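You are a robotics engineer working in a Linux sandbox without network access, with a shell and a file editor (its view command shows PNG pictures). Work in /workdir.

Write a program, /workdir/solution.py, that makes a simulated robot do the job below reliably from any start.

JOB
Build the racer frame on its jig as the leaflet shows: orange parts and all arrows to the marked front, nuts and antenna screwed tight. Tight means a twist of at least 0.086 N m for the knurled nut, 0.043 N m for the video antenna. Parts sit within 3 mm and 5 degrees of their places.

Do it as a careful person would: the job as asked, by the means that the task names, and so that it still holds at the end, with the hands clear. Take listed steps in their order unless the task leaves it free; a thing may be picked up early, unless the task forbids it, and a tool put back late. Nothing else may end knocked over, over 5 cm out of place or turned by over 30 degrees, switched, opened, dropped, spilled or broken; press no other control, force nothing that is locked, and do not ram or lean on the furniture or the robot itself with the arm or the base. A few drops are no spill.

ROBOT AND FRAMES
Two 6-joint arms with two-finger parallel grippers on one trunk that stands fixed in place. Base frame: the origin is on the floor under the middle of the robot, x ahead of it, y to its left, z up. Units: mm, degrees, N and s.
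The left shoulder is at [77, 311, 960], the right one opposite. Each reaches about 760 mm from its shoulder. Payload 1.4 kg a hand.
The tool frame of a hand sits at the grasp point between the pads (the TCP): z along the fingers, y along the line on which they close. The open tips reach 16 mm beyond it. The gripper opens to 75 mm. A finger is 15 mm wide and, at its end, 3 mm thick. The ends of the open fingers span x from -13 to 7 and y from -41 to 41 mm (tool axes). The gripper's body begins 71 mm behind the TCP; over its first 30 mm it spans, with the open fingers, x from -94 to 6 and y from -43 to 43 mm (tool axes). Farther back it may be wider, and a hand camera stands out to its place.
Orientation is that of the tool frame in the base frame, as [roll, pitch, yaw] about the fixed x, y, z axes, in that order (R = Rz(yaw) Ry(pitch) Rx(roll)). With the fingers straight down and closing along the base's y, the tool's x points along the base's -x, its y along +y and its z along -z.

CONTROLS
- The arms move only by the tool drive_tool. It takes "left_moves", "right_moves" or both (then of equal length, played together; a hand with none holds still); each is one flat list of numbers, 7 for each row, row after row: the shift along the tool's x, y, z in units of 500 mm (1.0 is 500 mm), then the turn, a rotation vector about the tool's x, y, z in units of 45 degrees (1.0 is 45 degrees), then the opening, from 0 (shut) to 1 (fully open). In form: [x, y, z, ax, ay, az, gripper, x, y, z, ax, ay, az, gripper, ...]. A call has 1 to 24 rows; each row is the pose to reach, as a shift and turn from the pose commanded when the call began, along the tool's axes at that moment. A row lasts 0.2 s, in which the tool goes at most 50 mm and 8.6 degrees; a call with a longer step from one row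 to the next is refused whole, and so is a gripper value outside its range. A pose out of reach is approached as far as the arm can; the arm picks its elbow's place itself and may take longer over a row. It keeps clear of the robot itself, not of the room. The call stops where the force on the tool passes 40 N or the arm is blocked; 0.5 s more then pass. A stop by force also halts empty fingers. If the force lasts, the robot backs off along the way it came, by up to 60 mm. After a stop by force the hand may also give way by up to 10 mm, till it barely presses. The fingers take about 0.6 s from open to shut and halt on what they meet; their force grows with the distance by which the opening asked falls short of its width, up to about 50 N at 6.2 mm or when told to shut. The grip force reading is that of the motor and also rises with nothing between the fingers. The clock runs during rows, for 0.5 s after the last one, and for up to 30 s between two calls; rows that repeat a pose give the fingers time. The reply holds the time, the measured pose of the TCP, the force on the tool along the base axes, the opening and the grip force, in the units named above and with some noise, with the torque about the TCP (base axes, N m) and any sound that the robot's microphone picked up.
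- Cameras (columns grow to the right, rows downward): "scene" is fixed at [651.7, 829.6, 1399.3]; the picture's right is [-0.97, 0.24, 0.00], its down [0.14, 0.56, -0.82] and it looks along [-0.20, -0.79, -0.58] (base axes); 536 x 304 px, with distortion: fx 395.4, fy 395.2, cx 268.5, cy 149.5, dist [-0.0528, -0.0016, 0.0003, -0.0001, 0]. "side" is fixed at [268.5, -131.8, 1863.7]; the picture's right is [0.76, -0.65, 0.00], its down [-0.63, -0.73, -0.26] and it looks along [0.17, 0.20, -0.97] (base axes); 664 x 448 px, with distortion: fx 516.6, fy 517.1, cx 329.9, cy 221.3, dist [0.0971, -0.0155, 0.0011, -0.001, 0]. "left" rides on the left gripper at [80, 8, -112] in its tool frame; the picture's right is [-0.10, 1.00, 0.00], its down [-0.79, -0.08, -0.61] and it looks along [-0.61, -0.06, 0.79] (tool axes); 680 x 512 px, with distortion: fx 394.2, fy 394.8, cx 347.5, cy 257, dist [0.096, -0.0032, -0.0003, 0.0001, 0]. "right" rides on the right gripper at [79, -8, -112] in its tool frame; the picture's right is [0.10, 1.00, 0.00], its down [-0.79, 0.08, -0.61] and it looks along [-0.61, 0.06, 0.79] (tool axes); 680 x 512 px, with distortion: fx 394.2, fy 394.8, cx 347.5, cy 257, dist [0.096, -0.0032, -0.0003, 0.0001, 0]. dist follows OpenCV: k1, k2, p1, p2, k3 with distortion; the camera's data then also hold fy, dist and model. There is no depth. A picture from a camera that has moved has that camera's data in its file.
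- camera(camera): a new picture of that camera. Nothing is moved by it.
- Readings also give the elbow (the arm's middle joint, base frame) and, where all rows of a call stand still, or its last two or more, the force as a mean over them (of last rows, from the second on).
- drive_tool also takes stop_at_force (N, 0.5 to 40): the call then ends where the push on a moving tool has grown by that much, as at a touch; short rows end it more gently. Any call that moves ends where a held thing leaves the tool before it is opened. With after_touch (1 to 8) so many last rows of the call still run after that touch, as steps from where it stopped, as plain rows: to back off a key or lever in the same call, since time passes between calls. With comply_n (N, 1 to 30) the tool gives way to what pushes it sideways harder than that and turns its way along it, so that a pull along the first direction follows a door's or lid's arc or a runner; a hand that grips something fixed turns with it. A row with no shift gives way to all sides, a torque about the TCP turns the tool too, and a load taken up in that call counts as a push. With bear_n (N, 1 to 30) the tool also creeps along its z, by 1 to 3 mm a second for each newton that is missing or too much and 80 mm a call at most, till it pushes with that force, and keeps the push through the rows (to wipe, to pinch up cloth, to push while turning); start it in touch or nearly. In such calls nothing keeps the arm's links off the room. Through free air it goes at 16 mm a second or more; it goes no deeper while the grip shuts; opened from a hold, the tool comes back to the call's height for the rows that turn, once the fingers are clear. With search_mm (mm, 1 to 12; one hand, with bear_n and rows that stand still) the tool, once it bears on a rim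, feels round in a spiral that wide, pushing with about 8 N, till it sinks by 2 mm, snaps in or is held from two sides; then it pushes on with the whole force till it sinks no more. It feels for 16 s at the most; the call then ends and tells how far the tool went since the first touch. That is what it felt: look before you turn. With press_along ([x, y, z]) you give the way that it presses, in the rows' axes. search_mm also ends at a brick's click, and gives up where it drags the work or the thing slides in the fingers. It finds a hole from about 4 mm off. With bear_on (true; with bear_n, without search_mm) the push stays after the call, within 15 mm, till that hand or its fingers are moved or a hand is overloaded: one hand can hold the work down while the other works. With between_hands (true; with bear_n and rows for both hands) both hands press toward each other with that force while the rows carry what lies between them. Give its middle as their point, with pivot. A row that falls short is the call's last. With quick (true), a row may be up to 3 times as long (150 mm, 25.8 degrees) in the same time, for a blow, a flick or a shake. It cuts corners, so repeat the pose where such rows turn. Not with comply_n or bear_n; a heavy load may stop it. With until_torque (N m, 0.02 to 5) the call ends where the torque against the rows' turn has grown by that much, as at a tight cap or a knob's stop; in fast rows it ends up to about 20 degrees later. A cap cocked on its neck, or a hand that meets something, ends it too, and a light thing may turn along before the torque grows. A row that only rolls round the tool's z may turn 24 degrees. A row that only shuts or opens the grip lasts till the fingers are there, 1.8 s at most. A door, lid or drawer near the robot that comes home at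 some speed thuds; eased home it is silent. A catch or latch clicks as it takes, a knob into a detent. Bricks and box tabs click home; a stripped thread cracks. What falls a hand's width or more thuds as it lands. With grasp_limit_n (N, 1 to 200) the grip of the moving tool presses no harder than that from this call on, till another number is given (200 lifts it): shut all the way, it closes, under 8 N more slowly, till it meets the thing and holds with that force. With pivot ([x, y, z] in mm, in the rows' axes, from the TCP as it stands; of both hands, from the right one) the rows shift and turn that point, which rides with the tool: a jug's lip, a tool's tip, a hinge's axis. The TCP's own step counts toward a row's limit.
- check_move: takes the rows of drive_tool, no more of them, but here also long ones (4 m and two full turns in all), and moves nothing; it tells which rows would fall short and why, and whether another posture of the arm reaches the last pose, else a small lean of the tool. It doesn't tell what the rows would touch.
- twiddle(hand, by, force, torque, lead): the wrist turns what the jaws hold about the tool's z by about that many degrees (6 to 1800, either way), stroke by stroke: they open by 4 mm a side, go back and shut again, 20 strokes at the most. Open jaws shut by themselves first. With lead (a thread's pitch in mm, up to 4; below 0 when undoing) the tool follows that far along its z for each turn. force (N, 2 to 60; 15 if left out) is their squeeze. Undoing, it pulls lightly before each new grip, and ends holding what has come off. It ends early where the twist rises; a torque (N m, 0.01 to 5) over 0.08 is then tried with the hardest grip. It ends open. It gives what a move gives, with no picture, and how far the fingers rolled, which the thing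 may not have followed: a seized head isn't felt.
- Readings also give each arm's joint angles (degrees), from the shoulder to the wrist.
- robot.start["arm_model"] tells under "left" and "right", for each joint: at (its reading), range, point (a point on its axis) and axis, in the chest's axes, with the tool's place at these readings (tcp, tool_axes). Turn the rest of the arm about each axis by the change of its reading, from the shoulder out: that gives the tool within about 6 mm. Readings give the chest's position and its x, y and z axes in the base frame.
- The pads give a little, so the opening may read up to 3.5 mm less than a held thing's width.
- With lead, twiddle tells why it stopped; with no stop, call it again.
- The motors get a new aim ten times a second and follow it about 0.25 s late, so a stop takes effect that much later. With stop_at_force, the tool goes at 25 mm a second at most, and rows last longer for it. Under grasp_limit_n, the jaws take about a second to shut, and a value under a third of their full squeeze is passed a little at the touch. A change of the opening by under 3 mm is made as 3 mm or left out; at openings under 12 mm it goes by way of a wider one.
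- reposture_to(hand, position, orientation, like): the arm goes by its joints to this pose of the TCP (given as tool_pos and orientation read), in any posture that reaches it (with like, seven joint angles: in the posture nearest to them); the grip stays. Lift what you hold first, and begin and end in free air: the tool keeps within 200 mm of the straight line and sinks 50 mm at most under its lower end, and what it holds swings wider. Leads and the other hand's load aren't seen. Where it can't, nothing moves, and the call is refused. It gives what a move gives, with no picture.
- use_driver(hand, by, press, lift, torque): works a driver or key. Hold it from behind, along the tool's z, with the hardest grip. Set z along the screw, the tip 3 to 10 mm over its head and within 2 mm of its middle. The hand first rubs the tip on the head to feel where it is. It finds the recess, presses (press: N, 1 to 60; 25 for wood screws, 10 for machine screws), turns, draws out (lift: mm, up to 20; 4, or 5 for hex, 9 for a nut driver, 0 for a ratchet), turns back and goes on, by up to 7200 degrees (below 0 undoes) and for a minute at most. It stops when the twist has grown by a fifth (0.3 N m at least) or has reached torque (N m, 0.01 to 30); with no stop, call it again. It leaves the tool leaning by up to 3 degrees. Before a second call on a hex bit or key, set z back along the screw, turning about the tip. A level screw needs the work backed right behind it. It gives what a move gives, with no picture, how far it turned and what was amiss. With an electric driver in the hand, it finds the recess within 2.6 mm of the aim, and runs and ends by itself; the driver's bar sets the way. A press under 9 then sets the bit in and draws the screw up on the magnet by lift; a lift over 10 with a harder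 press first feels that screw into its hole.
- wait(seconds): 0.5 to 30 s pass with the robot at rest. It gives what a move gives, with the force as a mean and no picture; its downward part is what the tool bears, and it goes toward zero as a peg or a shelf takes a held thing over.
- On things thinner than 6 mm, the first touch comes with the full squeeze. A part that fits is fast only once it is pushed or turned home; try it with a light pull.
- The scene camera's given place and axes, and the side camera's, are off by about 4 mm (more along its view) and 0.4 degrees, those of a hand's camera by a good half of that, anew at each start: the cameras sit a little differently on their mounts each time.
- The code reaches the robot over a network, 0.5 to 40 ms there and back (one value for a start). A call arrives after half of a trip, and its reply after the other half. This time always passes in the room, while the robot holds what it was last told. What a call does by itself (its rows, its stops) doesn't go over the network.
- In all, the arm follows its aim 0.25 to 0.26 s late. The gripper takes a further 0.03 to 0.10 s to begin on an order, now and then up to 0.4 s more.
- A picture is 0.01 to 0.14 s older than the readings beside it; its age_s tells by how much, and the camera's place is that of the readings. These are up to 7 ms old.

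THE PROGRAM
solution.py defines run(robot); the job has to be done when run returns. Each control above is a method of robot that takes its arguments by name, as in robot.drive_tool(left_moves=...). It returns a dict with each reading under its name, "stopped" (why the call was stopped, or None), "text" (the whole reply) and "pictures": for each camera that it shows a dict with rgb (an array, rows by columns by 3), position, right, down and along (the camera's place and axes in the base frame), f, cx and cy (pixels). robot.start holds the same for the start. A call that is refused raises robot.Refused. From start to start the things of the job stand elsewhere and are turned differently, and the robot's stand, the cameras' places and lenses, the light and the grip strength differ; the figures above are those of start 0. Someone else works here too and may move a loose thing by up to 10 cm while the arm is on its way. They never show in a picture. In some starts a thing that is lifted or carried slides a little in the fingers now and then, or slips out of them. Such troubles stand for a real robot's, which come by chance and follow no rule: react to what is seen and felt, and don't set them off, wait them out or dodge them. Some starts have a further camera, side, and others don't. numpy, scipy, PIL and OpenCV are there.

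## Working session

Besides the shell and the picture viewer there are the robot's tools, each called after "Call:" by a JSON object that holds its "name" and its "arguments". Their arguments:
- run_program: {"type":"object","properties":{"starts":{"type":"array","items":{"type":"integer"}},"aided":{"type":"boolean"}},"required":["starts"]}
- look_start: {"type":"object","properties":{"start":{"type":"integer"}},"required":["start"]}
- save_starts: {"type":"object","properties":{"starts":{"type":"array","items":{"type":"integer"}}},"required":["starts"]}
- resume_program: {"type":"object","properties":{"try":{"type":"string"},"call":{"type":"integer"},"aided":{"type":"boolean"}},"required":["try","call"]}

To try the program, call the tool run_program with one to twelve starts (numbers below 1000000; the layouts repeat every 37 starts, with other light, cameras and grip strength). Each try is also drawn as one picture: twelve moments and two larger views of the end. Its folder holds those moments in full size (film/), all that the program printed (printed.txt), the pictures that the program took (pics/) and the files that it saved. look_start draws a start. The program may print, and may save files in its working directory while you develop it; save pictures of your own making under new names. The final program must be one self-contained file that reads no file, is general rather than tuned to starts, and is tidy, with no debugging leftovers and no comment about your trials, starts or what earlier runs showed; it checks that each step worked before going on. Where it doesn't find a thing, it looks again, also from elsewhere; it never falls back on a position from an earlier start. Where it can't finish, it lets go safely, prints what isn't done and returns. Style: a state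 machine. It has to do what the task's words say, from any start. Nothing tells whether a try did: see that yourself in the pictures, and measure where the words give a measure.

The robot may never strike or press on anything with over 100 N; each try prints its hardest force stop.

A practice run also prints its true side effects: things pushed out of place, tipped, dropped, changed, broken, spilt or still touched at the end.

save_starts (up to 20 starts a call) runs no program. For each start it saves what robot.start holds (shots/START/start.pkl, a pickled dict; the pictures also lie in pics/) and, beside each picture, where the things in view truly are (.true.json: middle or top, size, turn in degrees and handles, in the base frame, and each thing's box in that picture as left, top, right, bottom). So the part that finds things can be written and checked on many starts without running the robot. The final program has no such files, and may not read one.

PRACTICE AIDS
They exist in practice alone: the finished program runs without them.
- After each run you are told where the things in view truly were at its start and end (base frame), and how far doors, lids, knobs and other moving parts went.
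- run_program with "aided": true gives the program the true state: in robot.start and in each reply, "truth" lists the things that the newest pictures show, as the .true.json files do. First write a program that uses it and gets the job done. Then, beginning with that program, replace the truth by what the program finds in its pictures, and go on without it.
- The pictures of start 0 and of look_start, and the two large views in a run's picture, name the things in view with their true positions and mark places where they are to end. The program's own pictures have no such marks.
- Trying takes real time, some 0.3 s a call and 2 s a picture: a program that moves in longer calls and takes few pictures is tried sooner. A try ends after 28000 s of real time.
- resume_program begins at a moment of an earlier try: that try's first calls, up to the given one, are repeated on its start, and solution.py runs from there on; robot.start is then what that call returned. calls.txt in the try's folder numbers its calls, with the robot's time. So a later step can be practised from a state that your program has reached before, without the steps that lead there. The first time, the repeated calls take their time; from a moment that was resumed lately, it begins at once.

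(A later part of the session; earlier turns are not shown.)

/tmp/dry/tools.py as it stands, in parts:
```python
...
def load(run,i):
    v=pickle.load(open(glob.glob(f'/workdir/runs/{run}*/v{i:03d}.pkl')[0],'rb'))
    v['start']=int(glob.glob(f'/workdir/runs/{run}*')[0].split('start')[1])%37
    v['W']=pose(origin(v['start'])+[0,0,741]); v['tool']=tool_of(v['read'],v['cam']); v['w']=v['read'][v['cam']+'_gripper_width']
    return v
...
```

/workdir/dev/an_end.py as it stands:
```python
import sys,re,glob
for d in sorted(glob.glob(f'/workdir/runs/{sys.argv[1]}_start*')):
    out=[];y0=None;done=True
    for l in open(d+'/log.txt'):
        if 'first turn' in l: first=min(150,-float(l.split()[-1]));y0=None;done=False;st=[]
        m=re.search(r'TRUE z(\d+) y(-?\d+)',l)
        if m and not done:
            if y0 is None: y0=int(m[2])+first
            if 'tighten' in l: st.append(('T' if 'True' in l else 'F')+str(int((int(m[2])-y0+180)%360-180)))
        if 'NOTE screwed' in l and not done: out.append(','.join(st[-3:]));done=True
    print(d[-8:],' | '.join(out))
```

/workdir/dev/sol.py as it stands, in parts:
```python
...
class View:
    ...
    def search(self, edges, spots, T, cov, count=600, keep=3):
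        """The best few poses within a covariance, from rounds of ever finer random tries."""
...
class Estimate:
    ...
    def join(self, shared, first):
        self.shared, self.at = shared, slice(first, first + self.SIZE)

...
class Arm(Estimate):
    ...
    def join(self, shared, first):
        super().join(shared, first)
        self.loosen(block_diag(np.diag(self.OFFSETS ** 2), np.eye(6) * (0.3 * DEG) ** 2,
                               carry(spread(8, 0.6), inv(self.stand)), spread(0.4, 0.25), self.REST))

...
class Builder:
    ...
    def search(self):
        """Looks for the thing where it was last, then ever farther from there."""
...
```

Call:
{"name": "run_program", "arguments": {"starts": [144,134,148,155,157,158,168,164,169,179,182,151], "aided": true}}

```text
start 144: the program ran to its end; ended at 1866 s after 1176 calls; force stops 0; side effects: none; picture: runs/030_start144/film.png
truly, at the start (base frame, mm): orange motor arm middle [412.0, 262.0, 769.0], turned -90.0 degrees; orange motor arm middle [540.0, 262.0, 769.0], turned -90.0 degrees; blue motor arm middle [476.0, 262.0, 769.0], turned -90.0 degrees; blue motor arm middle [604.0, 262.0, 769.0], turned -90.0 degrees; arm clamp middle [593.0, -138.0, 750.0], turned -90.0 degrees; speed controller middle [503.0, -138.0, 752.0], turned 0.0 degrees; flight controller middle [503.0, -214.0, 752.0], turned -90.0 degrees; camera cage middle [412.0, -147.0, 756.0], turned -122.0 degrees; tail mount middle [406.0, -280.0, 760.0], turned -104.0 degrees; top plate middle [593.0, -242.0, 751.0], turned -90.0 degrees; knurled nut middle [393.0, 106.0, 746.0], turned -90.0 degrees; knurled nut middle [393.0, 52.0, 746.0], turned -90.0 degrees; knurled nut middle [393.0, -2.0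, 746.0], turned -90.0 degrees; knurled nut middle [393.0, -56.0, 746.0], turned -90.0 degrees; video antenna middle [526.0, -290.0, 749.0], turned 8.0 degrees; power plug middle [590.0, 566.0, 736.0], turned -90.0 degrees
truly, at the end (base frame, mm): orange motor arm middle [488.0, 77.0, 781.0], turned 133.0 degrees; orange motor arm middle [487.0, -27.0, 781.0], turned -134.0 degrees; blue motor arm middle [589.0, 76.0, 781.0], turned 46.0 degrees; blue motor arm middle [590.0, -26.0, 781.0], turned -44.0 degrees; arm clamp middle [538.0, 25.0, 767.0], turned -90.0 degrees; speed controller middle [538.0, 25.0, 772.0], turned -90.0 degrees; flight controller middle [538.0, 25.0, 780.0], turned -90.0 degrees; camera cage middle [490.0, 25.0, 777.0], turned -90.0 degrees; tail mount middle [584.0, 25.0, 781.0], turned -90.0 degrees; top plate middle [538.0, 25.0, 794.0], turned -90.0 degrees; knurled nut middle [510.0, 53.0, 799.0], turned -143.0 degrees; knurled nut middle [566.0, 53.0, 799.0], turned -2.0 degrees; knurled nut middle [566.0, -3.0, 799.0], turned -116.0 degrees; knurled nut middle [510.0, -3.0, 799.0], turned 171.0 degrees; video antenna middle [599.0, 25.0, 821.0], turned -150.0 degrees; power plug middle [590.0, 566.0, 736.0], turned -90.0 degrees
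steps left 0

start 134: the program ran to its end; ended at 1600 s after 966 calls; force stops 0; side effects: none; picture: runs/030_start134/film.png
truly, at the start (base frame, mm): orange motor arm middle [362.0, 212.0, 769.0], turned -90.0 degrees; orange motor arm middle [490.0, 212.0, 769.0], turned -90.0 degrees; blue motor arm middle [426.0, 212.0, 769.0], turned -90.0 degrees; blue motor arm middle [554.0, 212.0, 769.0], turned -90.0 degrees; arm clamp middle [543.0, -188.0, 750.0], turned -90.0 degrees; speed controller middle [453.0, -188.0, 752.0], turned 0.0 degrees; flight controller middle [453.0, -264.0, 752.0], turned -90.0 degrees; camera cage middle [457.0, 79.0, 756.0], turned 130.0 degrees; tail mount middle [354.0, -332.0, 760.0], turned -40.0 degrees; top plate middle [543.0, -292.0, 751.0], turned -90.0 degrees; knurled nut middle [353.0, 54.0, 746.0], turned -1.0 degrees; knurled nut middle [343.0, 2.0, 746.0], turned -90.0 degrees; knurled nut middle [359.0, -64.0, 746.0], turned 113.0 degrees; knurled nut middle [343.0, -106.0, 746.0], turned -90.0 degrees; video antenna middle [471.0, -317.0, 749.0], turned -125.0 degrees; power plug middle [540.0, 516.0, 736.0], turned -90.0 degrees
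truly, at the end (base frame, mm): orange motor arm middle [438.0, -76.0, 781.0], turned -134.0 degrees; orange motor arm middle [438.0, 28.0, 781.0], turned 132.0 degrees; blue motor arm middle [540.0, 25.0, 781.0], turned 43.0 degrees; blue motor arm middle [541.0, -76.0, 781.0], turned -43.0 degrees; arm clamp middle [488.0, -25.0, 767.0], turned -90.0 degrees; speed controller middle [488.0, -25.0, 772.0], turned -90.0 degrees; flight controller middle [488.0, -25.0, 780.0], turned -91.0 degrees; camera cage middle [441.0, -24.0, 777.0], turned -90.0 degrees; tail mount middle [534.0, -25.0, 781.0], turned -90.0 degrees; top plate middle [488.0, -25.0, 794.0], turned -90.0 degrees; knurled nut middle [460.0, -53.0, 799.0], turned -77.0 degrees; knurled nut middle [460.0, 3.0, 799.0], turned -96.0 degrees; knurled nut middle [516.0, 3.0, 799.0], turned 86.0 degrees; knurled nut middle [516.0, -53.0, 799.0], turned -139.0 degrees; video antenna middle [549.0, -25.0, 821.0], turned 180.0 degrees; power plug middle [540.0, 516.0, 736.0], turned -90.0 degrees
steps left 0

start 148: the program ran to its end; ended at 2102 s after 1319 calls; force stops 0; side effects: none; picture: runs/030_start148/film.png
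truly, at the start (base frame, mm): orange motor arm middle [462.0, 262.0, 769.0], turned -90.0 degrees; orange motor arm middle [590.0, 262.0, 769.0], turned -90.0 degrees; blue motor arm middle [526.0, 262.0, 769.0], turned -90.0 degrees; blue motor arm middle [654.0, 262.0, 769.0], turned -90.0 degrees; arm clamp middle [643.0, -138.0, 750.0], turned -90.0 degrees; speed controller middle [553.0, -138.0, 752.0], turned 0.0 degrees; flight controller middle [553.0, -214.0, 752.0], turned -90.0 degrees; camera cage middle [466.0, -124.0, 756.0], turned -54.0 degrees; tail mount middle [501.0, -339.0, 751.0], turned -81.0 degrees; top plate middle [643.0, -242.0, 751.0], turned -90.0 degrees; knurled nut middle [443.0, 106.0, 746.0], turned -90.0 degrees; knurled nut middle [443.0, 52.0, 746.0], turned -90.0 degrees; knurled nut middle [443.0, -2.0, 746.0], turned -90.0 degrees; knurled nut middle [443.0, -56.0, 746.0], turned -90.0 degrees; video antenna middle [553.0, -275.0, 768.0], turned -90.0 degrees; frame building board middle [558.0, 25.0, 745.0], turned -90.0 degrees
truly, at the end (base frame, mm): orange motor arm middle [537.0, -26.0, 781.0], turned -135.0 degrees; orange motor arm middle [538.0, 78.0, 781.0], turned 133.0 degrees; blue motor arm middle [640.0, 76.0, 781.0], turned 44.0 degrees; blue motor arm middle [641.0, -25.0, 781.0], turned -44.0 degrees; arm clamp middle [588.0, 25.0, 767.0], turned -90.0 degrees; speed controller middle [588.0, 25.0, 772.0], turned -90.0 degrees; flight controller middle [588.0, 25.0, 780.0], turned -90.0 degrees; camera cage middle [541.0, 25.0, 777.0], turned -90.0 degrees; tail mount middle [634.0, 25.0, 781.0], turned -90.0 degrees; top plate middle [588.0, 25.0, 794.0], turned -90.0 degrees; knurled nut middle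 [560.0, 53.0, 799.0], turned -89.0 degrees; knurled nut middle [616.0, 53.0, 799.0], turned -144.0 degrees; knurled nut middle [616.0, -3.0, 799.0], turned -100.0 degrees; knurled nut middle [560.0, -3.0, 799.0], turned -96.0 degrees; video antenna middle [649.0, 25.0, 821.0], turned 15.0 degrees
steps left 0

start 155: the program ran to its end; ended at 1946 s after 1267 calls; force stops 0; side effects: none; picture: runs/030_start155/film.png
truly, at the start (base frame, mm): orange motor arm middle [462.0, 262.0, 769.0], turned -90.0 degrees; orange motor arm middle [590.0, 262.0, 769.0], turned -90.0 degrees; blue motor arm middle [526.0, 262.0, 769.0], turned -90.0 degrees; blue motor arm middle [654.0, 262.0, 769.0], turned -90.0 degrees; arm clamp middle [643.0, -138.0, 750.0], turned -90.0 degrees; speed controller middle [553.0, -138.0, 752.0], turned 0.0 degrees; flight controller middle [553.0, -214.0, 752.0], turned -90.0 degrees; camera cage middle [443.0, -137.0, 756.0], turned 75.0 degrees; tail mount middle [440.0, -313.0, 760.0], turned 72.0 degrees; top plate middle [643.0, -242.0, 751.0], turned -90.0 degrees; knurled nut middle [443.0, 106.0, 746.0], turned -90.0 degrees; knurled nut middle [454.0, 36.0, 746.0], turned -23.0 degrees; knurled nut middle [443.0, -2.0, 746.0], turned -90.0 degrees; knurled nut middle [443.0, -56.0, 746.0], turned -90.0 degrees; video antenna middle [553.0, -275.0, 768.0], turned -90.0 degrees; frame building board middle [558.0, 25.0, 745.0], turned -90.0 degrees
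truly, at the end (base frame, mm): orange motor arm middle [538.0, -26.0, 781.0], turned -134.0 degrees; orange motor arm middle [537.0, 77.0, 781.0], turned 134.0 degrees; blue motor arm middle [639.0, 76.0, 781.0], turned 45.0 degrees; blue motor arm middle [641.0, -25.0, 781.0], turned -43.0 degrees; arm clamp middle [588.0, 25.0, 767.0], turned -90.0 degrees; speed controller middle [588.0, 25.0, 772.0], turned -90.0 degrees; flight controller middle [588.0, 25.0, 780.0], turned -90.0 degrees; camera cage middle [541.0, 25.0, 777.0], turned -90.0 degrees; tail mount middle [634.0, 25.0, 781.0], turned -90.0 degrees; top plate middle [588.0, 25.0, 794.0], turned -90.0 degrees; knurled nut middle [560.0, 53.0, 799.0], turned -62.0 degrees; knurled nut middle [616.0, 53.0, 799.0], turned 6.0 degrees; knurled nut middle [616.0, -3.0, 799.0], turned -55.0 degrees; knurled nut middle [560.0, -3.0, 799.0], turned -118.0 degrees; video antenna middle [649.0, 25.0, 821.0], turned -30.0 degrees
steps left 0

start 157: the program ran to its end; ended at 1917 s after 1196 calls; force stops 0; side effects: none; picture: runs/030_start157/film.png
truly, at the start (base frame, mm): orange motor arm middle [462.0, 212.0, 769.0], turned -90.0 degrees; orange motor arm middle [590.0, 212.0, 769.0], turned -90.0 degrees; blue motor arm middle [526.0, 212.0, 769.0], turned -90.0 degrees; blue motor arm middle [654.0, 212.0, 769.0], turned -90.0 degrees; arm clamp middle [643.0, -188.0, 750.0], turned -90.0 degrees; speed controller middle [553.0, -188.0, 752.0], turned 0.0 degrees; flight controller middle [553.0, -264.0, 752.0], turned -90.0 degrees; camera cage middle [412.0, -212.0, 756.0], turned -151.0 degrees; tail mount middle [436.0, -341.0, 760.0], turned 139.0 degrees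; top plate middle [643.0, -292.0, 751.0], turned -90.0 degrees; knurled nut middle [426.0, 52.0, 746.0], turned 95.0 degrees; knurled nut middle [443.0, 2.0, 746.0], turned -90.0 degrees; knurled nut middle [443.0, -52.0, 746.0], turned -90.0 degrees; knurled nut middle [443.0, -106.0, 746.0], turned -90.0 degrees; video antenna middle [553.0, -325.0, 768.0], turned -90.0 degrees; frame building board middle [558.0, -25.0, 745.0], turned -90.0 degrees
truly, at the end (base frame, mm): orange motor arm middle [536.0, -76.0, 781.0], turned -135.0 degrees; orange motor arm middle [538.0, 27.0, 781.0], turned 133.0 degrees; blue motor arm middle [639.0, 26.0, 781.0], turned 44.0 degrees; blue motor arm middle [639.0, -76.0, 781.0], turned -44.0 degrees; arm clamp middle [588.0, -25.0, 767.0], turned -91.0 degrees; speed controller middle [588.0, -26.0, 772.0], turned -90.0 degrees; flight controller middle [588.0, -25.0, 780.0], turned -90.0 degrees; camera cage middle [540.0, -25.0, 777.0], turned -90.0 degrees; tail mount middle [634.0, -25.0, 781.0], turned -90.0 degrees; top plate middle [588.0, -25.0, 794.0], turned -90.0 degrees; knurled nut middle [560.0, 3.0, 799.0], turned 117.0 degrees; knurled nut middle [616.0, 3.0, 799.0], turned -94.0 degrees; knurled nut middle [616.0, -53.0, 799.0], turned -82.0 degrees; knurled nut middle [560.0, -53.0, 799.0], turned -72.0 degrees; video antenna middle [649.0, -25.0, 821.0], turned 0.0 degrees; power plug middle [640.0, 516.0, 736.0], turned -90.0 degrees
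steps left 0

start 158: the program ran to its end; ended at 1848 s after 1237 calls; force stops 0; side effects: none; picture: runs/030_start158/film.png
truly, at the start (base frame, mm): orange motor arm middle [462.0, 112.0, 769.0], turned -90.0 degrees; orange motor arm middle [590.0, 112.0, 769.0], turned -90.0 degrees; blue motor arm middle [526.0, 112.0, 769.0], turned -90.0 degrees; blue motor arm middle [654.0, 112.0, 769.0], turned -90.0 degrees; arm clamp middle [643.0, -288.0, 750.0], turned -90.0 degrees; speed controller middle [553.0, -288.0, 752.0], turned 0.0 degrees; flight controller middle [553.0, -364.0, 752.0], turned -90.0 degrees; camera cage middle [420.0, -279.0, 756.0], turned 10.0 degrees; tail mount middle [457.0, -454.0, 760.0], turned 109.0 degrees; top plate middle [643.0, -392.0, 751.0], turned -90.0 degrees; knurled nut middle [443.0, -44.0, 746.0], turned -90.0 degrees; knurled nut middle [443.0, -98.0, 746.0], turned -90.0 degrees; knurled nut middle [450.0, -129.0, 746.0], turned -10.0 degrees; knurled nut middle [438.0, -196.0, 746.0], turned 29.0 degrees; video antenna middle [557.0, -410.0, 749.0], turned -139.0 degrees; frame building board middle [558.0, -125.0, 745.0], turned -90.0 degrees
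truly, at the end (base frame, mm): orange motor arm middle [537.0, -177.0, 781.0], turned -135.0 degrees; orange motor arm middle [537.0, -73.0, 781.0], turned 134.0 degrees; blue motor arm middle [640.0, -74.0, 781.0], turned 44.0 degrees; blue motor arm middle [641.0, -175.0, 781.0], turned -43.0 degrees; arm clamp middle [589.0, -125.0, 767.0], turned -90.0 degrees; speed controller middle [589.0, -125.0, 772.0], turned -90.0 degrees; flight controller middle [589.0, -125.0, 780.0], turned -90.0 degrees; camera cage middle [541.0, -125.0, 777.0], turned -90.0 degrees; tail mount middle [634.0, -125.0, 781.0], turned -90.0 degrees; top plate middle [588.0, -125.0, 794.0], turned -90.0 degrees; knurled nut middle [560.0, -97.0, 799.0], turned -154.0 degrees; knurled nut middle [617.0, -153.0, 799.0], turned -150.0 degrees; knurled nut middle [616.0, -97.0, 799.0], turned -41.0 degrees; knurled nut middle [561.0, -153.0, 799.0], turned -33.0 degrees; video antenna middle [649.0, -125.0, 821.0], turned -165.0 degrees
steps left 0

start 168: the program ran to its end; ended at 1957 s after 1284 calls; force stops 0; side effects: none; picture: runs/030_start168/film.png
truly, at the start (base frame, mm): orange motor arm middle [462.0, 262.0, 769.0], turned -90.0 degrees; orange motor arm middle [590.0, 262.0, 769.0], turned -90.0 degrees; blue motor arm middle [526.0, 262.0, 769.0], turned -90.0 degrees; blue motor arm middle [654.0, 262.0, 769.0], turned -90.0 degrees; arm clamp middle [643.0, -138.0, 750.0], turned -90.0 degrees; speed controller middle [553.0, -138.0, 752.0], turned 0.0 degrees; flight controller middle [553.0, -214.0, 752.0], turned -90.0 degrees; camera cage middle [412.0, -136.0, 756.0], turned 48.0 degrees; tail mount middle [431.0, -250.0,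 760.0], turned -51.0 degrees; top plate middle [643.0, -242.0, 751.0], turned -90.0 degrees; knurled nut middle [443.0, 106.0, 746.0], turned -90.0 degrees; knurled nut middle [459.0, 57.0, 746.0], turned 122.0 degrees; knurled nut middle [443.0, -2.0, 746.0], turned -90.0 degrees; knurled nut middle [453.0, -36.0, 746.0], turned 110.0 degrees; video antenna middle [537.0, -293.0, 749.0], turned -53.0 degrees; frame building board middle [558.0, 25.0, 745.0], turned -90.0 degrees
truly, at the end (base frame, mm): orange motor arm middle [536.0, -26.0, 781.0], turned -135.0 degrees; orange motor arm middle [538.0, 78.0, 781.0], turned 132.0 degrees; blue motor arm middle [640.0, 75.0, 781.0], turned 43.0 degrees; blue motor arm middle [640.0, -25.0, 781.0], turned -43.0 degrees; arm clamp middle [588.0, 25.0, 767.0], turned -91.0 degrees; speed controller middle [588.0, 25.0, 772.0], turned -90.0 degrees; flight controller middle [588.0, 25.0, 780.0], turned -90.0 degrees; camera cage middle [541.0, 25.0, 777.0], turned -90.0 degrees; tail mount middle [634.0, 25.0, 781.0], turned -90.0 degrees; top plate middle [588.0, 25.0, 794.0], turned -90.0 degrees; knurled nut middle [560.0, 53.0, 799.0], turned -30.0 degrees; knurled nut middle [616.0, 53.0, 799.0], turned 105.0 degrees; knurled nut middle [560.0, -3.0, 799.0], turned -167.0 degrees; knurled nut middle [616.0, -3.0, 799.0], turned 125.0 degrees; video antenna middle [649.0, 25.0, 821.0], turned 149.0 degrees
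steps left 0

start 164: the program ran to its end; ended at 1864 s after 1285 calls; force stops 0; side effects: none; picture: runs/030_start164/film.png
truly, at the start (base frame, mm): orange motor arm middle [312.0, 212.0, 769.0], turned -90.0 degrees; orange motor arm middle [440.0, 212.0, 769.0], turned -90.0 degrees; blue motor arm middle [376.0, 212.0, 769.0], turned -90.0 degrees; blue motor arm middle [504.0, 212.0, 769.0], turned -90.0 degrees; arm clamp middle [493.0, -188.0, 750.0], turned -90.0 degrees; speed controller middle [403.0, -188.0, 752.0], turned 0.0 degrees; flight controller middle [403.0, -264.0, 752.0], turned -90.0 degrees; camera cage middle [278.0, -184.0, 756.0], turned 94.0 degrees; tail mount middle [258.0, -332.0, 760.0], turned -164.0 degrees; top plate middle [493.0, -292.0, 751.0], turned -90.0 degrees; knurled nut middle [293.0, 56.0, 746.0], turned -90.0 degrees; knurled nut middle [293.0, 2.0, 746.0], turned -90.0 degrees; knurled nut middle [283.0, -44.0, 746.0], turned 85.0 degrees; knurled nut middle [293.0, -106.0, 746.0], turned -90.0 degrees; video antenna middle [399.0, -311.0, 749.0], turned 173.0 degrees; bottom plate middle [438.0, -25.0, 781.0], turned -90.0 degrees
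truly, at the end (base frame, mm): orange motor arm middle [387.0, 26.0, 781.0], turned 136.0 degrees; orange motor arm middle [386.0, -75.0, 781.0], turned -137.0 degrees; blue motor arm middle [490.0, -75.0, 781.0], turned -43.0 degrees; blue motor arm middle [489.0, 27.0, 781.0], turned 47.0 degrees; arm clamp middle [438.0, -25.0, 767.0], turned -90.0 degrees; speed controller middle [438.0, -25.0, 772.0], turned -90.0 degrees; flight controller middle [438.0, -25.0, 780.0], turned -90.0 degrees; camera cage middle [390.0, -24.0, 777.0], turned -90.0 degrees; tail mount middle [484.0, -25.0, 781.0], turned -90.0 degrees; top plate middle [438.0, -25.0, 794.0], turned -90.0 degrees; knurled nut middle [410.0, 3.0, 799.0], turned 135.0 degrees; knurled nut middle [466.0, 3.0, 799.0], turned -146.0 degrees; knurled nut middle [410.0, -53.0, 799.0], turned 133.0 degrees; knurled nut middle [466.0, -53.0, 799.0], turned 95.0 degrees; video antenna middle [499.0, -25.0, 821.0], turned -60.0 degrees; power plug middle [574.0, 516.0, 736.0], turned -90.0 degrees
steps left 0

start 169: the program ran to its end; ended at 1529 s after 983 calls; force stops 0; side effects: none; picture: runs/030_start169/film.png
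truly, at the start (base frame, mm): orange motor arm middle [312.0, 262.0, 769.0], turned -90.0 degrees; orange motor arm middle [440.0, 262.0, 769.0], turned -90.0 degrees; blue motor arm middle [376.0, 262.0, 769.0], turned -90.0 degrees; blue motor arm middle [504.0, 262.0, 769.0], turned -90.0 degrees; arm clamp middle [493.0, -138.0, 750.0], turned -90.0 degrees; speed controller middle [403.0, -138.0, 752.0], turned 0.0 degrees; flight controller middle [403.0, -214.0, 752.0], turned -90.0 degrees; camera cage middle [271.0, -149.0, 756.0], turned 9.0 degrees; tail mount middle [262.0, -308.0, 760.0], turned -83.0 degrees; top plate middle [493.0, -242.0, 751.0], turned -90.0 degrees; knurled nut middle [291.0, 114.0, 746.0], turned 94.0 degrees; knurled nut middle [293.0, 52.0, 746.0], turned -90.0 degrees; knurled nut middle [309.0, 21.0, 746.0], turned -117.0 degrees; knurled nut middle [304.0, -45.0, 746.0], turned 51.0 degrees; video antenna middle [420.0, -258.0, 749.0], turned 152.0 degrees; bottom plate middle [438.0, 25.0, 781.0], turned -90.0 degrees
truly, at the end (base frame, mm): orange motor arm middle [386.0, -26.0, 781.0], turned -135.0 degrees; orange motor arm middle [388.0, 78.0, 781.0], turned 133.0 degrees; blue motor arm middle [489.0, 75.0, 781.0], turned 44.0 degrees; blue motor arm middle [489.0, -25.0, 781.0], turned -44.0 degrees; arm clamp middle [438.0, 25.0, 767.0], turned -90.0 degrees; speed controller middle [438.0, 25.0, 772.0], turned -90.0 degrees; flight controller middle [438.0, 25.0, 780.0], turned -90.0 degrees; camera cage middle [390.0, 26.0, 777.0], turned -90.0 degrees; tail mount middle [484.0, 25.0, 781.0], turned -90.0 degrees; top plate middle [437.0, 25.0, 794.0], turned -90.0 degrees; knurled nut middle [410.0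, -3.0, 799.0], turned 14.0 degrees; knurled nut middle [410.0, 53.0, 799.0], turned 39.0 degrees; knurled nut middle [466.0, 53.0, 799.0], turned -27.0 degrees; knurled nut middle [466.0, -3.0, 799.0], turned 117.0 degrees; video antenna middle [498.0, 25.0, 821.0], turned -163.0 degrees; power plug middle [490.0, 566.0, 736.0], turned -90.0 degrees
steps left 0

start 179: the program ran to its end; ended at 1767 s after 1162 calls; force stops 0; side effects: none; picture: runs/030_start179/film.png
truly, at the start (base frame, mm): orange motor arm middle [412.0, 312.0, 769.0], turned -90.0 degrees; orange motor arm middle [540.0, 312.0, 769.0], turned -90.0 degrees; blue motor arm middle [476.0, 312.0, 769.0], turned -90.0 degrees; blue motor arm middle [604.0, 312.0, 769.0], turned -90.0 degrees; arm clamp middle [593.0, -88.0, 750.0], turned -90.0 degrees; speed controller middle [503.0, -88.0, 752.0], turned 0.0 degrees; flight controller middle [503.0, -164.0, 752.0], turned -90.0 degrees; camera cage middle [555.0, 172.0, 756.0], turned 158.0 degrees; tail mount middle [317.0, -159.0, 754.0], turned 88.0 degrees; top plate middle [593.0, -192.0, 751.0], turned -90.0 degrees; knurled nut middle [393.0, 156.0, 746.0], turned -90.0 degrees; knurled nut middle [400.0, 83.0, 746.0], turned 70.0 degrees; knurled nut middle [393.0, 48.0, 746.0], turned -90.0 degrees; knurled nut middle [393.0, -6.0, 746.0], turned -90.0 degrees; video antenna middle [507.0, -209.0, 749.0], turned -146.0 degrees; bottom plate middle [538.0, 75.0, 781.0], turned -90.0 degrees
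truly, at the end (base frame, mm): orange motor arm middle [486.0, 25.0, 781.0], turned -136.0 degrees; orange motor arm middle [489.0, 128.0, 781.0], turned 132.0 degrees; blue motor arm middle [590.0, 125.0, 781.0], turned 44.0 degrees; blue motor arm middle [590.0, 24.0, 781.0], turned -44.0 degrees; arm clamp middle [538.0, 75.0, 767.0], turned -90.0 degrees; speed controller middle [538.0, 75.0, 772.0], turned -90.0 degrees; flight controller middle [538.0, 75.0, 780.0], turned -90.0 degrees; camera cage middle [491.0, 76.0, 777.0], turned -90.0 degrees; tail mount middle [584.0, 75.0, 781.0], turned -91.0 degrees; top plate middle [538.0, 75.0, 794.0], turned -90.0 degrees; knurled nut middle [510.0, 103.0, 799.0], turned 175.0 degrees; knurled nut middle [566.0, 103.0, 799.0], turned 27.0 degrees; knurled nut middle [566.0, 47.0, 799.0], turned -81.0 degrees; knurled nut middle [510.0, 47.0, 799.0], turned -158.0 degrees; video antenna middle [599.0, 75.0, 821.0], turned -121.0 degrees; power plug middle [590.0, 616.0, 736.0], turned -90.0 degrees
steps left 0

start 182: the program ran to its end; ended at 1425 s after 885 calls; force stops 0; side effects: none; picture: runs/030_start182/film.png
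truly, at the start (base frame, mm): orange motor arm middle [312.0, 162.0, 769.0], turned -90.0 degrees; orange motor arm middle [440.0, 162.0, 769.0], turned -90.0 degrees; blue motor arm middle [376.0, 162.0, 769.0], turned -90.0 degrees; blue motor arm middle [504.0, 162.0, 769.0], turned -90.0 degrees; arm clamp middle [493.0, -238.0, 750.0], turned -90.0 degrees; speed controller middle [403.0, -238.0, 752.0], turned 0.0 degrees; flight controller middle [403.0, -314.0, 752.0], turned -90.0 degrees; camera cage middle [311.0, -237.0, 756.0], turned 136.0 degrees; tail mount middle [231.0, -362.0, 751.0], turned -2.0 degrees; top plate middle [493.0, -342.0, 751.0], turned -90.0 degrees; knurled nut middle [302.0, 2.0, 746.0], turned 125.0 degrees; knurled nut middle [293.0, -48.0, 746.0], turned -90.0 degrees; knurled nut middle [293.0, -102.0, 746.0], turned -90.0 degrees; knurled nut middle [308.0, -173.0, 746.0], turned -91.0 degrees; video antenna middle [421.0, -393.0, 749.0], turned -119.0 degrees; bottom plate middle [438.0, -75.0, 781.0], turned -90.0 degrees
truly, at the end (base frame, mm): orange motor arm middle [386.0, -125.0, 781.0], turned -136.0 degrees; orange motor arm middle [387.0, -24.0, 781.0], turned 134.0 degrees; blue motor arm middle [489.0, -23.0, 781.0], turned 46.0 degrees; blue motor arm middle [490.0, -126.0, 781.0], turned -44.0 degrees; arm clamp middle [438.0, -75.0, 767.0], turned -90.0 degrees; speed controller middle [438.0, -75.0, 772.0], turned -90.0 degrees; flight controller middle [438.0, -75.0, 780.0], turned -90.0 degrees; camera cage middle [390.0, -75.0, 777.0], turned -90.0 degrees; tail mount middle [484.0, -75.0, 781.0], turned -90.0 degrees; top plate middle [438.0, -75.0, 794.0], turned -90.0 degrees; knurled nut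 middle [466.0, -47.0, 799.0], turned -9.0 degrees; knurled nut middle [410.0, -47.0, 799.0], turned -170.0 degrees; knurled nut middle [410.0, -103.0, 799.0], turned -174.0 degrees; knurled nut middle [466.0, -103.0, 799.0], turned -96.0 degrees; video antenna middle [499.0, -75.0, 821.0], turned -133.0 degrees
steps left 0

start 151: the program ran to its end; ended at 1724 s after 1097 calls; force stops 0; side effects: none; picture: runs/030_start151/film.png
truly, at the start (base frame, mm): orange motor arm middle [412.0, 262.0, 769.0], turned -90.0 degrees; orange motor arm middle [540.0, 262.0, 769.0], turned -90.0 degrees; blue motor arm middle [476.0, 262.0, 769.0], turned -90.0 degrees; blue motor arm middle [604.0, 262.0, 769.0], turned -90.0 degrees; arm clamp middle [593.0, -138.0, 750.0], turned -90.0 degrees; speed controller middle [503.0, -138.0, 752.0], turned 0.0 degrees; flight controller middle [503.0, -214.0, 752.0], turned -90.0 degrees; camera cage middle [400.0, -165.0, 756.0], turned 95.0 degrees; tail mount middle [319.0, -281.0, 753.0], turned 65.0 degrees; top plate middle [593.0, -242.0, 751.0], turned -90.0 degrees; knurled nut middle [393.0, 106.0, 746.0], turned -90.0 degrees; knurled nut middle [412.0, 47.0, 746.0], turned -50.0 degrees; knurled nut middle [393.0, -2.0, 746.0], turned -90.0 degrees; knurled nut middle [405.0, -38.0, 746.0], turned -17.0 degrees; video antenna middle [504.0, -77.0, 749.0], turned 80.0 degrees; bottom plate middle [538.0, 25.0, 781.0], turned -90.0 degrees
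truly, at the end (base frame, mm): orange motor arm middle [486.0, -25.0, 781.0], turned -136.0 degrees; orange motor arm middle [489.0, 78.0, 781.0], turned 132.0 degrees; blue motor arm middle [590.0, 75.0, 781.0], turned 43.0 degrees; blue motor arm middle [590.0, -26.0, 781.0], turned -43.0 degrees; arm clamp middle [538.0, 25.0, 767.0], turned -90.0 degrees; speed controller middle [538.0, 25.0, 772.0], turned -90.0 degrees; flight controller middle [538.0, 25.0, 780.0], turned -90.0 degrees; camera cage middle [491.0, 25.0, 777.0], turned -90.0 degrees; tail mount middle [584.0, 25.0, 781.0], turned -90.0 degrees; top plate middle [539.0, 25.0, 794.0], turned -91.0 degrees; knurled nut middle [510.0, 53.0, 799.0], turned 179.0 degrees; knurled nut middle [566.0, 53.0, 799.0], turned -55.0 degrees; knurled nut middle [510.0, -3.0, 799.0], turned -128.0 degrees; knurled nut middle [566.0, -3.0, 799.0], turned -80.0 degrees; video antenna middle [599.0, 25.0, 821.0], turned -135.0 degrees; power plug middle [590.0, 566.0, 736.0], turned -90.0 degrees
steps left 0
```

```bash
cd /workdir; for d in runs/030_start*; do echo == ${d##*start} $(grep -h "TROUBLE" $d/log.txt | cut -c1-110 | awk '{$1=$1};1' | sed 's/TROUBLE //' | tr '\n' ';'); done; cd dev; python3 an_end.py 030
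cat > an_arms.py <<'E'
import sys,glob,pickle,json,os,re,numpy as np
O=json.load(open('origins.json'))
for d in sorted(glob.glob(f'/workdir/runs/{sys.argv[1]}_start*')):
    o=np.array(O[int(d.split('start')[1])%37]);marks={};n=0
    for l in open(d+'/log.txt'):
        m=re.search(r' film (\d+)',l)
        if m: n=int(m[1])
        if 'STATE advance' in l: marks[n]=1
    cur={};out=[];fr=None
    fs=sorted(glob.glob(d+'/l[0-9]*.pkl'),key=lambda f:int(os.path.basename(f)[1:-4]));ms=sorted(marks)
    for f in fs:
        k=int(os.path.basename(f)[1:-4])
        while ms and k>ms[0]: ms.pop(0);out.append(''.join('%2d'%cur[q] if q in cur else ' .' for q in((1,-1),(1,1),(-1,-1),(-1,1))))
        for t in pickle.load(open(f,'rb'))[2] or []:
            p=np.array(t['centre'])-o
            if 'motor' in t['name'] and abs(abs(p[0])-51)<5 and abs(abs(p[1])-51)<5 and p[2]<42: cur[int(np.sign(p[0])),int(np.sign(p[1]))]=round(((4*t['yaw'])%360-180)/4)
    out.append(''.join('%2d'%cur[q] for q in((1,-1),(1,1),(-1,-1),(-1,1))))
    print(d[-3:],'|'.join(out[3:]))
E
python3 an_arms.py 030
```

```text
== 134 [69 101] the blue motor arm has slipped out;[379 460] the hand was stopped on its way;
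== 144 [94 141] the hand was stopped on its way;[203 272] the hand was stopped on its way;[325 404] the arm clamp is not rightly between the fingers;[482 564] the hand was stopped on its way;
== 148 [135 218] the blue motor arm has slipped out;
== 151
== 155 [48 97] there is no place to put a thing down;[51 103] there is no place to put a thing down;[53 108] there is no place to put a thing down;[55 112] there is no place to put a thing down;
== 157 [251 332] the hand was stopped on its way;
== 158
== 164 [28 57] the hand was stopped on its way;[153 191] the hand was stopped on its way;[679 759] the camera cage does not go onto its pins;
== 168
== 169
== 179
== 182
start134 T-126,T-125,T-125 | T-29,T-32,T-33 | T-27,T-29,T-31 | T-24,T-27,T-31 | T0,T-1,T-1
start144 T-29,T-30,T-30 | T-30,T-32,T-33 | T-26,T-27,T-30 | T-48,T-49,T-49 | T1,T0,T0
start148 T-31,T-33,T-34 | T-28,T-30,T-31 | T-70,T-70,T-70 | T-83,T-83,T-83 | T0,T0,T0
start151 T-25,T-27,T-30 | T-27,T-27,T-29 | T-27,T-30,T-33 | T-33,T-35,T-38 | T4,T0,T-1
start155 T-36,T-37,T-37 | T-27,T-29,T-31 | T-63,T-63,T-63 | T-35,T-38,T-43 | T-1,T-1,T-1
start157 T-32,T-32,T-33 | T-32,T-54,T-54 | T-17,T-23,T-25 | T-36,T-40,T-43 | T3,T-1,T-1
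start158 T-31,T-32,T-33 | T-57,T-58,T-58 | T-35,T-39,T-39 | T-35,T-37,T-39 | T5,T2,T-1
start164 T-102,T-101,T-102 | T-90,T-94,T-94 | T-28,T-31,T-32 | T-24,T-26,T-27 | T1,T-1,T-1
start168 T-23,T-28,T-33 | T-32,T-33,T-34 | T-26,T-27,T-28 | T-102,T-102,T-102 | T4,T0,T0
start169 T-31,T-33,T-35 | T-43,T-47,T-52 | T-32,T-35,T-39 | T-39,T-39,T-39 | T1,T0,T0
start179 T-24,T-28,T-32 | T-29,T-30,T-30 | T-30,T-32,T-34 | T-30,T-32,T-33 | T2,T0,T-1
start182 T-28,T-30,T-31 | T-31,T-34,T-35 | T-36,T-37,T-37 | T-37,T-38,T-39 | T-1,T-2,T-1
134  0 1 1 0| 0 1 1 0| 0 1 1 0| 0 1 1 0| 0 1 1 0| 0 1 1 0| 0 1 1 0| 2-1 0-2| 2-2 1-3| 2-2 0-3| 2-1 1-2| 2-2 1-3
144  0 0 0 0| 0 0 0 0| 0 0 0 0| 0 0 0 0| 0-1 1 0| 0 0 0 0| 0 0 0 0| 2 1 1-2| 1 0 1-2| 1 1 1-2| 1 0 1-2| 1 1 1-2
148  0 0 0 0| 0 0 0 0| 0 0 0-1| 0 0 0-1| 0 0 0-1| 0 0 0-1| 0 0 0-1| 2-1 0-3| 1-2 0-3| 1-2-1-3| 1-2-1-3| 1-1 0-2
151 -1 0-1 0| 0 0-1 0| 0 0-1 0| 0 0-1 0| 0 0-1 0| 0 1-1 0| 0 1-1 0| 3-1-1-2| 2-2-1-3| 2-1 0-2| 2-1 0-2| 2-2-1-3
155  1 1 0 0| 1 1 0 0| 1 1 0 0| 1 1 0 0| 1 1 0 0| 1 1 1 0| 1 1 1 0| 3 0 1-1| 2 0 1-1| 2 0 1-1| 2 0 1-1| 2 0 1-1
157  1-1 0 0| 1-1 0 0| 1-1 0 0| 1-1 0 0| 1-1 0 0| 0 0 0 0| 0 0 0 0| 1-1 0-3| 1-1 0-3| 1-1 0-2| 2 0 0-2| 1-1 0-2
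158  2 0 0 0| 2 0 0 0| 2 0 0 0| 2 0 0 0| 2 0 0 0| 2 0 0 0| 2 0 0 0| 2 0 0-2| 2-1 0-2| 2-1 0-1| 2 0 0-1| 2-1 0-1
164  0 3 1 0| 0 2 1 0| 0 2 1 0| 0 2 1 0| 0 2 1 0| 0 2-2 1| 0 2-2 1| 2 2-2 1| 2 2-1 1| 2 2-2 1| 2 2-2 1| 2 2-2 1
168  0-1 0 0|-1 0 1 0|-1 0 1 0|-1 0 1 0|-1-1 1 0|-1-1 1 0|-1-1 1 0| 2-2 1-2| 1-2 0-3| 2-2 0-2| 2-1 0-2| 2-2 0-3
169  0 0 0 0| 0 1 0 0| 0 1 0 0| 0 1 0 0| 0 1 0 0| 0 1 0 0| 0 1 0 0| 1-1 0-3| 2-1 0-2| 2-1 0-2| 1-1 0-2| 1-1 0-2
179 -1 0-1 0| 0 0-1-1| 0 0-1-1| 0 0-1-1| 0 0-1-1| 0 0-1-1| 0 0-1-1| 2 0 0-2| 2 0 0-2| 1 0 0-2| 1-1-1-3| 1-1-1-3
182  0 1 0 0| 0 1 0 0| 0 1 0 0| 0 1 0 0| 0 1 0 0| 0 1 0 0| 0 1 0 0| 1 1 0-1| 1 1-1-1| 1 1-1-1| 1 1-1-1| 1 1-1-1
```

```bash
cd /workdir; ls; wc -l src/*.py; cat dev/build.py
```

```text
__pycache__
dev
old
pics
runs
shots
solution.py
src
start0
view
   334 src/10_geom.py
   199 src/20_models.py
   322 src/30_vision.py
   378 src/40_arm.py
   123 src/50_kinds.py
   405 src/60_world.py
   363 src/70_plan.py
   407 src/75_skills.py
   214 src/80_job.py
  2745 total
import glob,sys
src=''.join(open(f).read() for f in sorted(glob.glob('/workdir/src/*.py')))
hooks=open('/workdir/dev/note.py').read()
open('/workdir/dev/sol.py','w').write(src+hooks)
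if sys.argv[1:]==['final']:
    open('/workdir/solution.py','w').write(''.join(l for l in src.splitlines(True) if not l.rstrip().endswith('#D')))
elif len(sys.argv)>1:
    open('/workdir/solution.py','w').write(src+hooks+''.join('\n\n'+open(f'/workdir/dev/{n}.py').read() for n in sys.argv[1:]))
```

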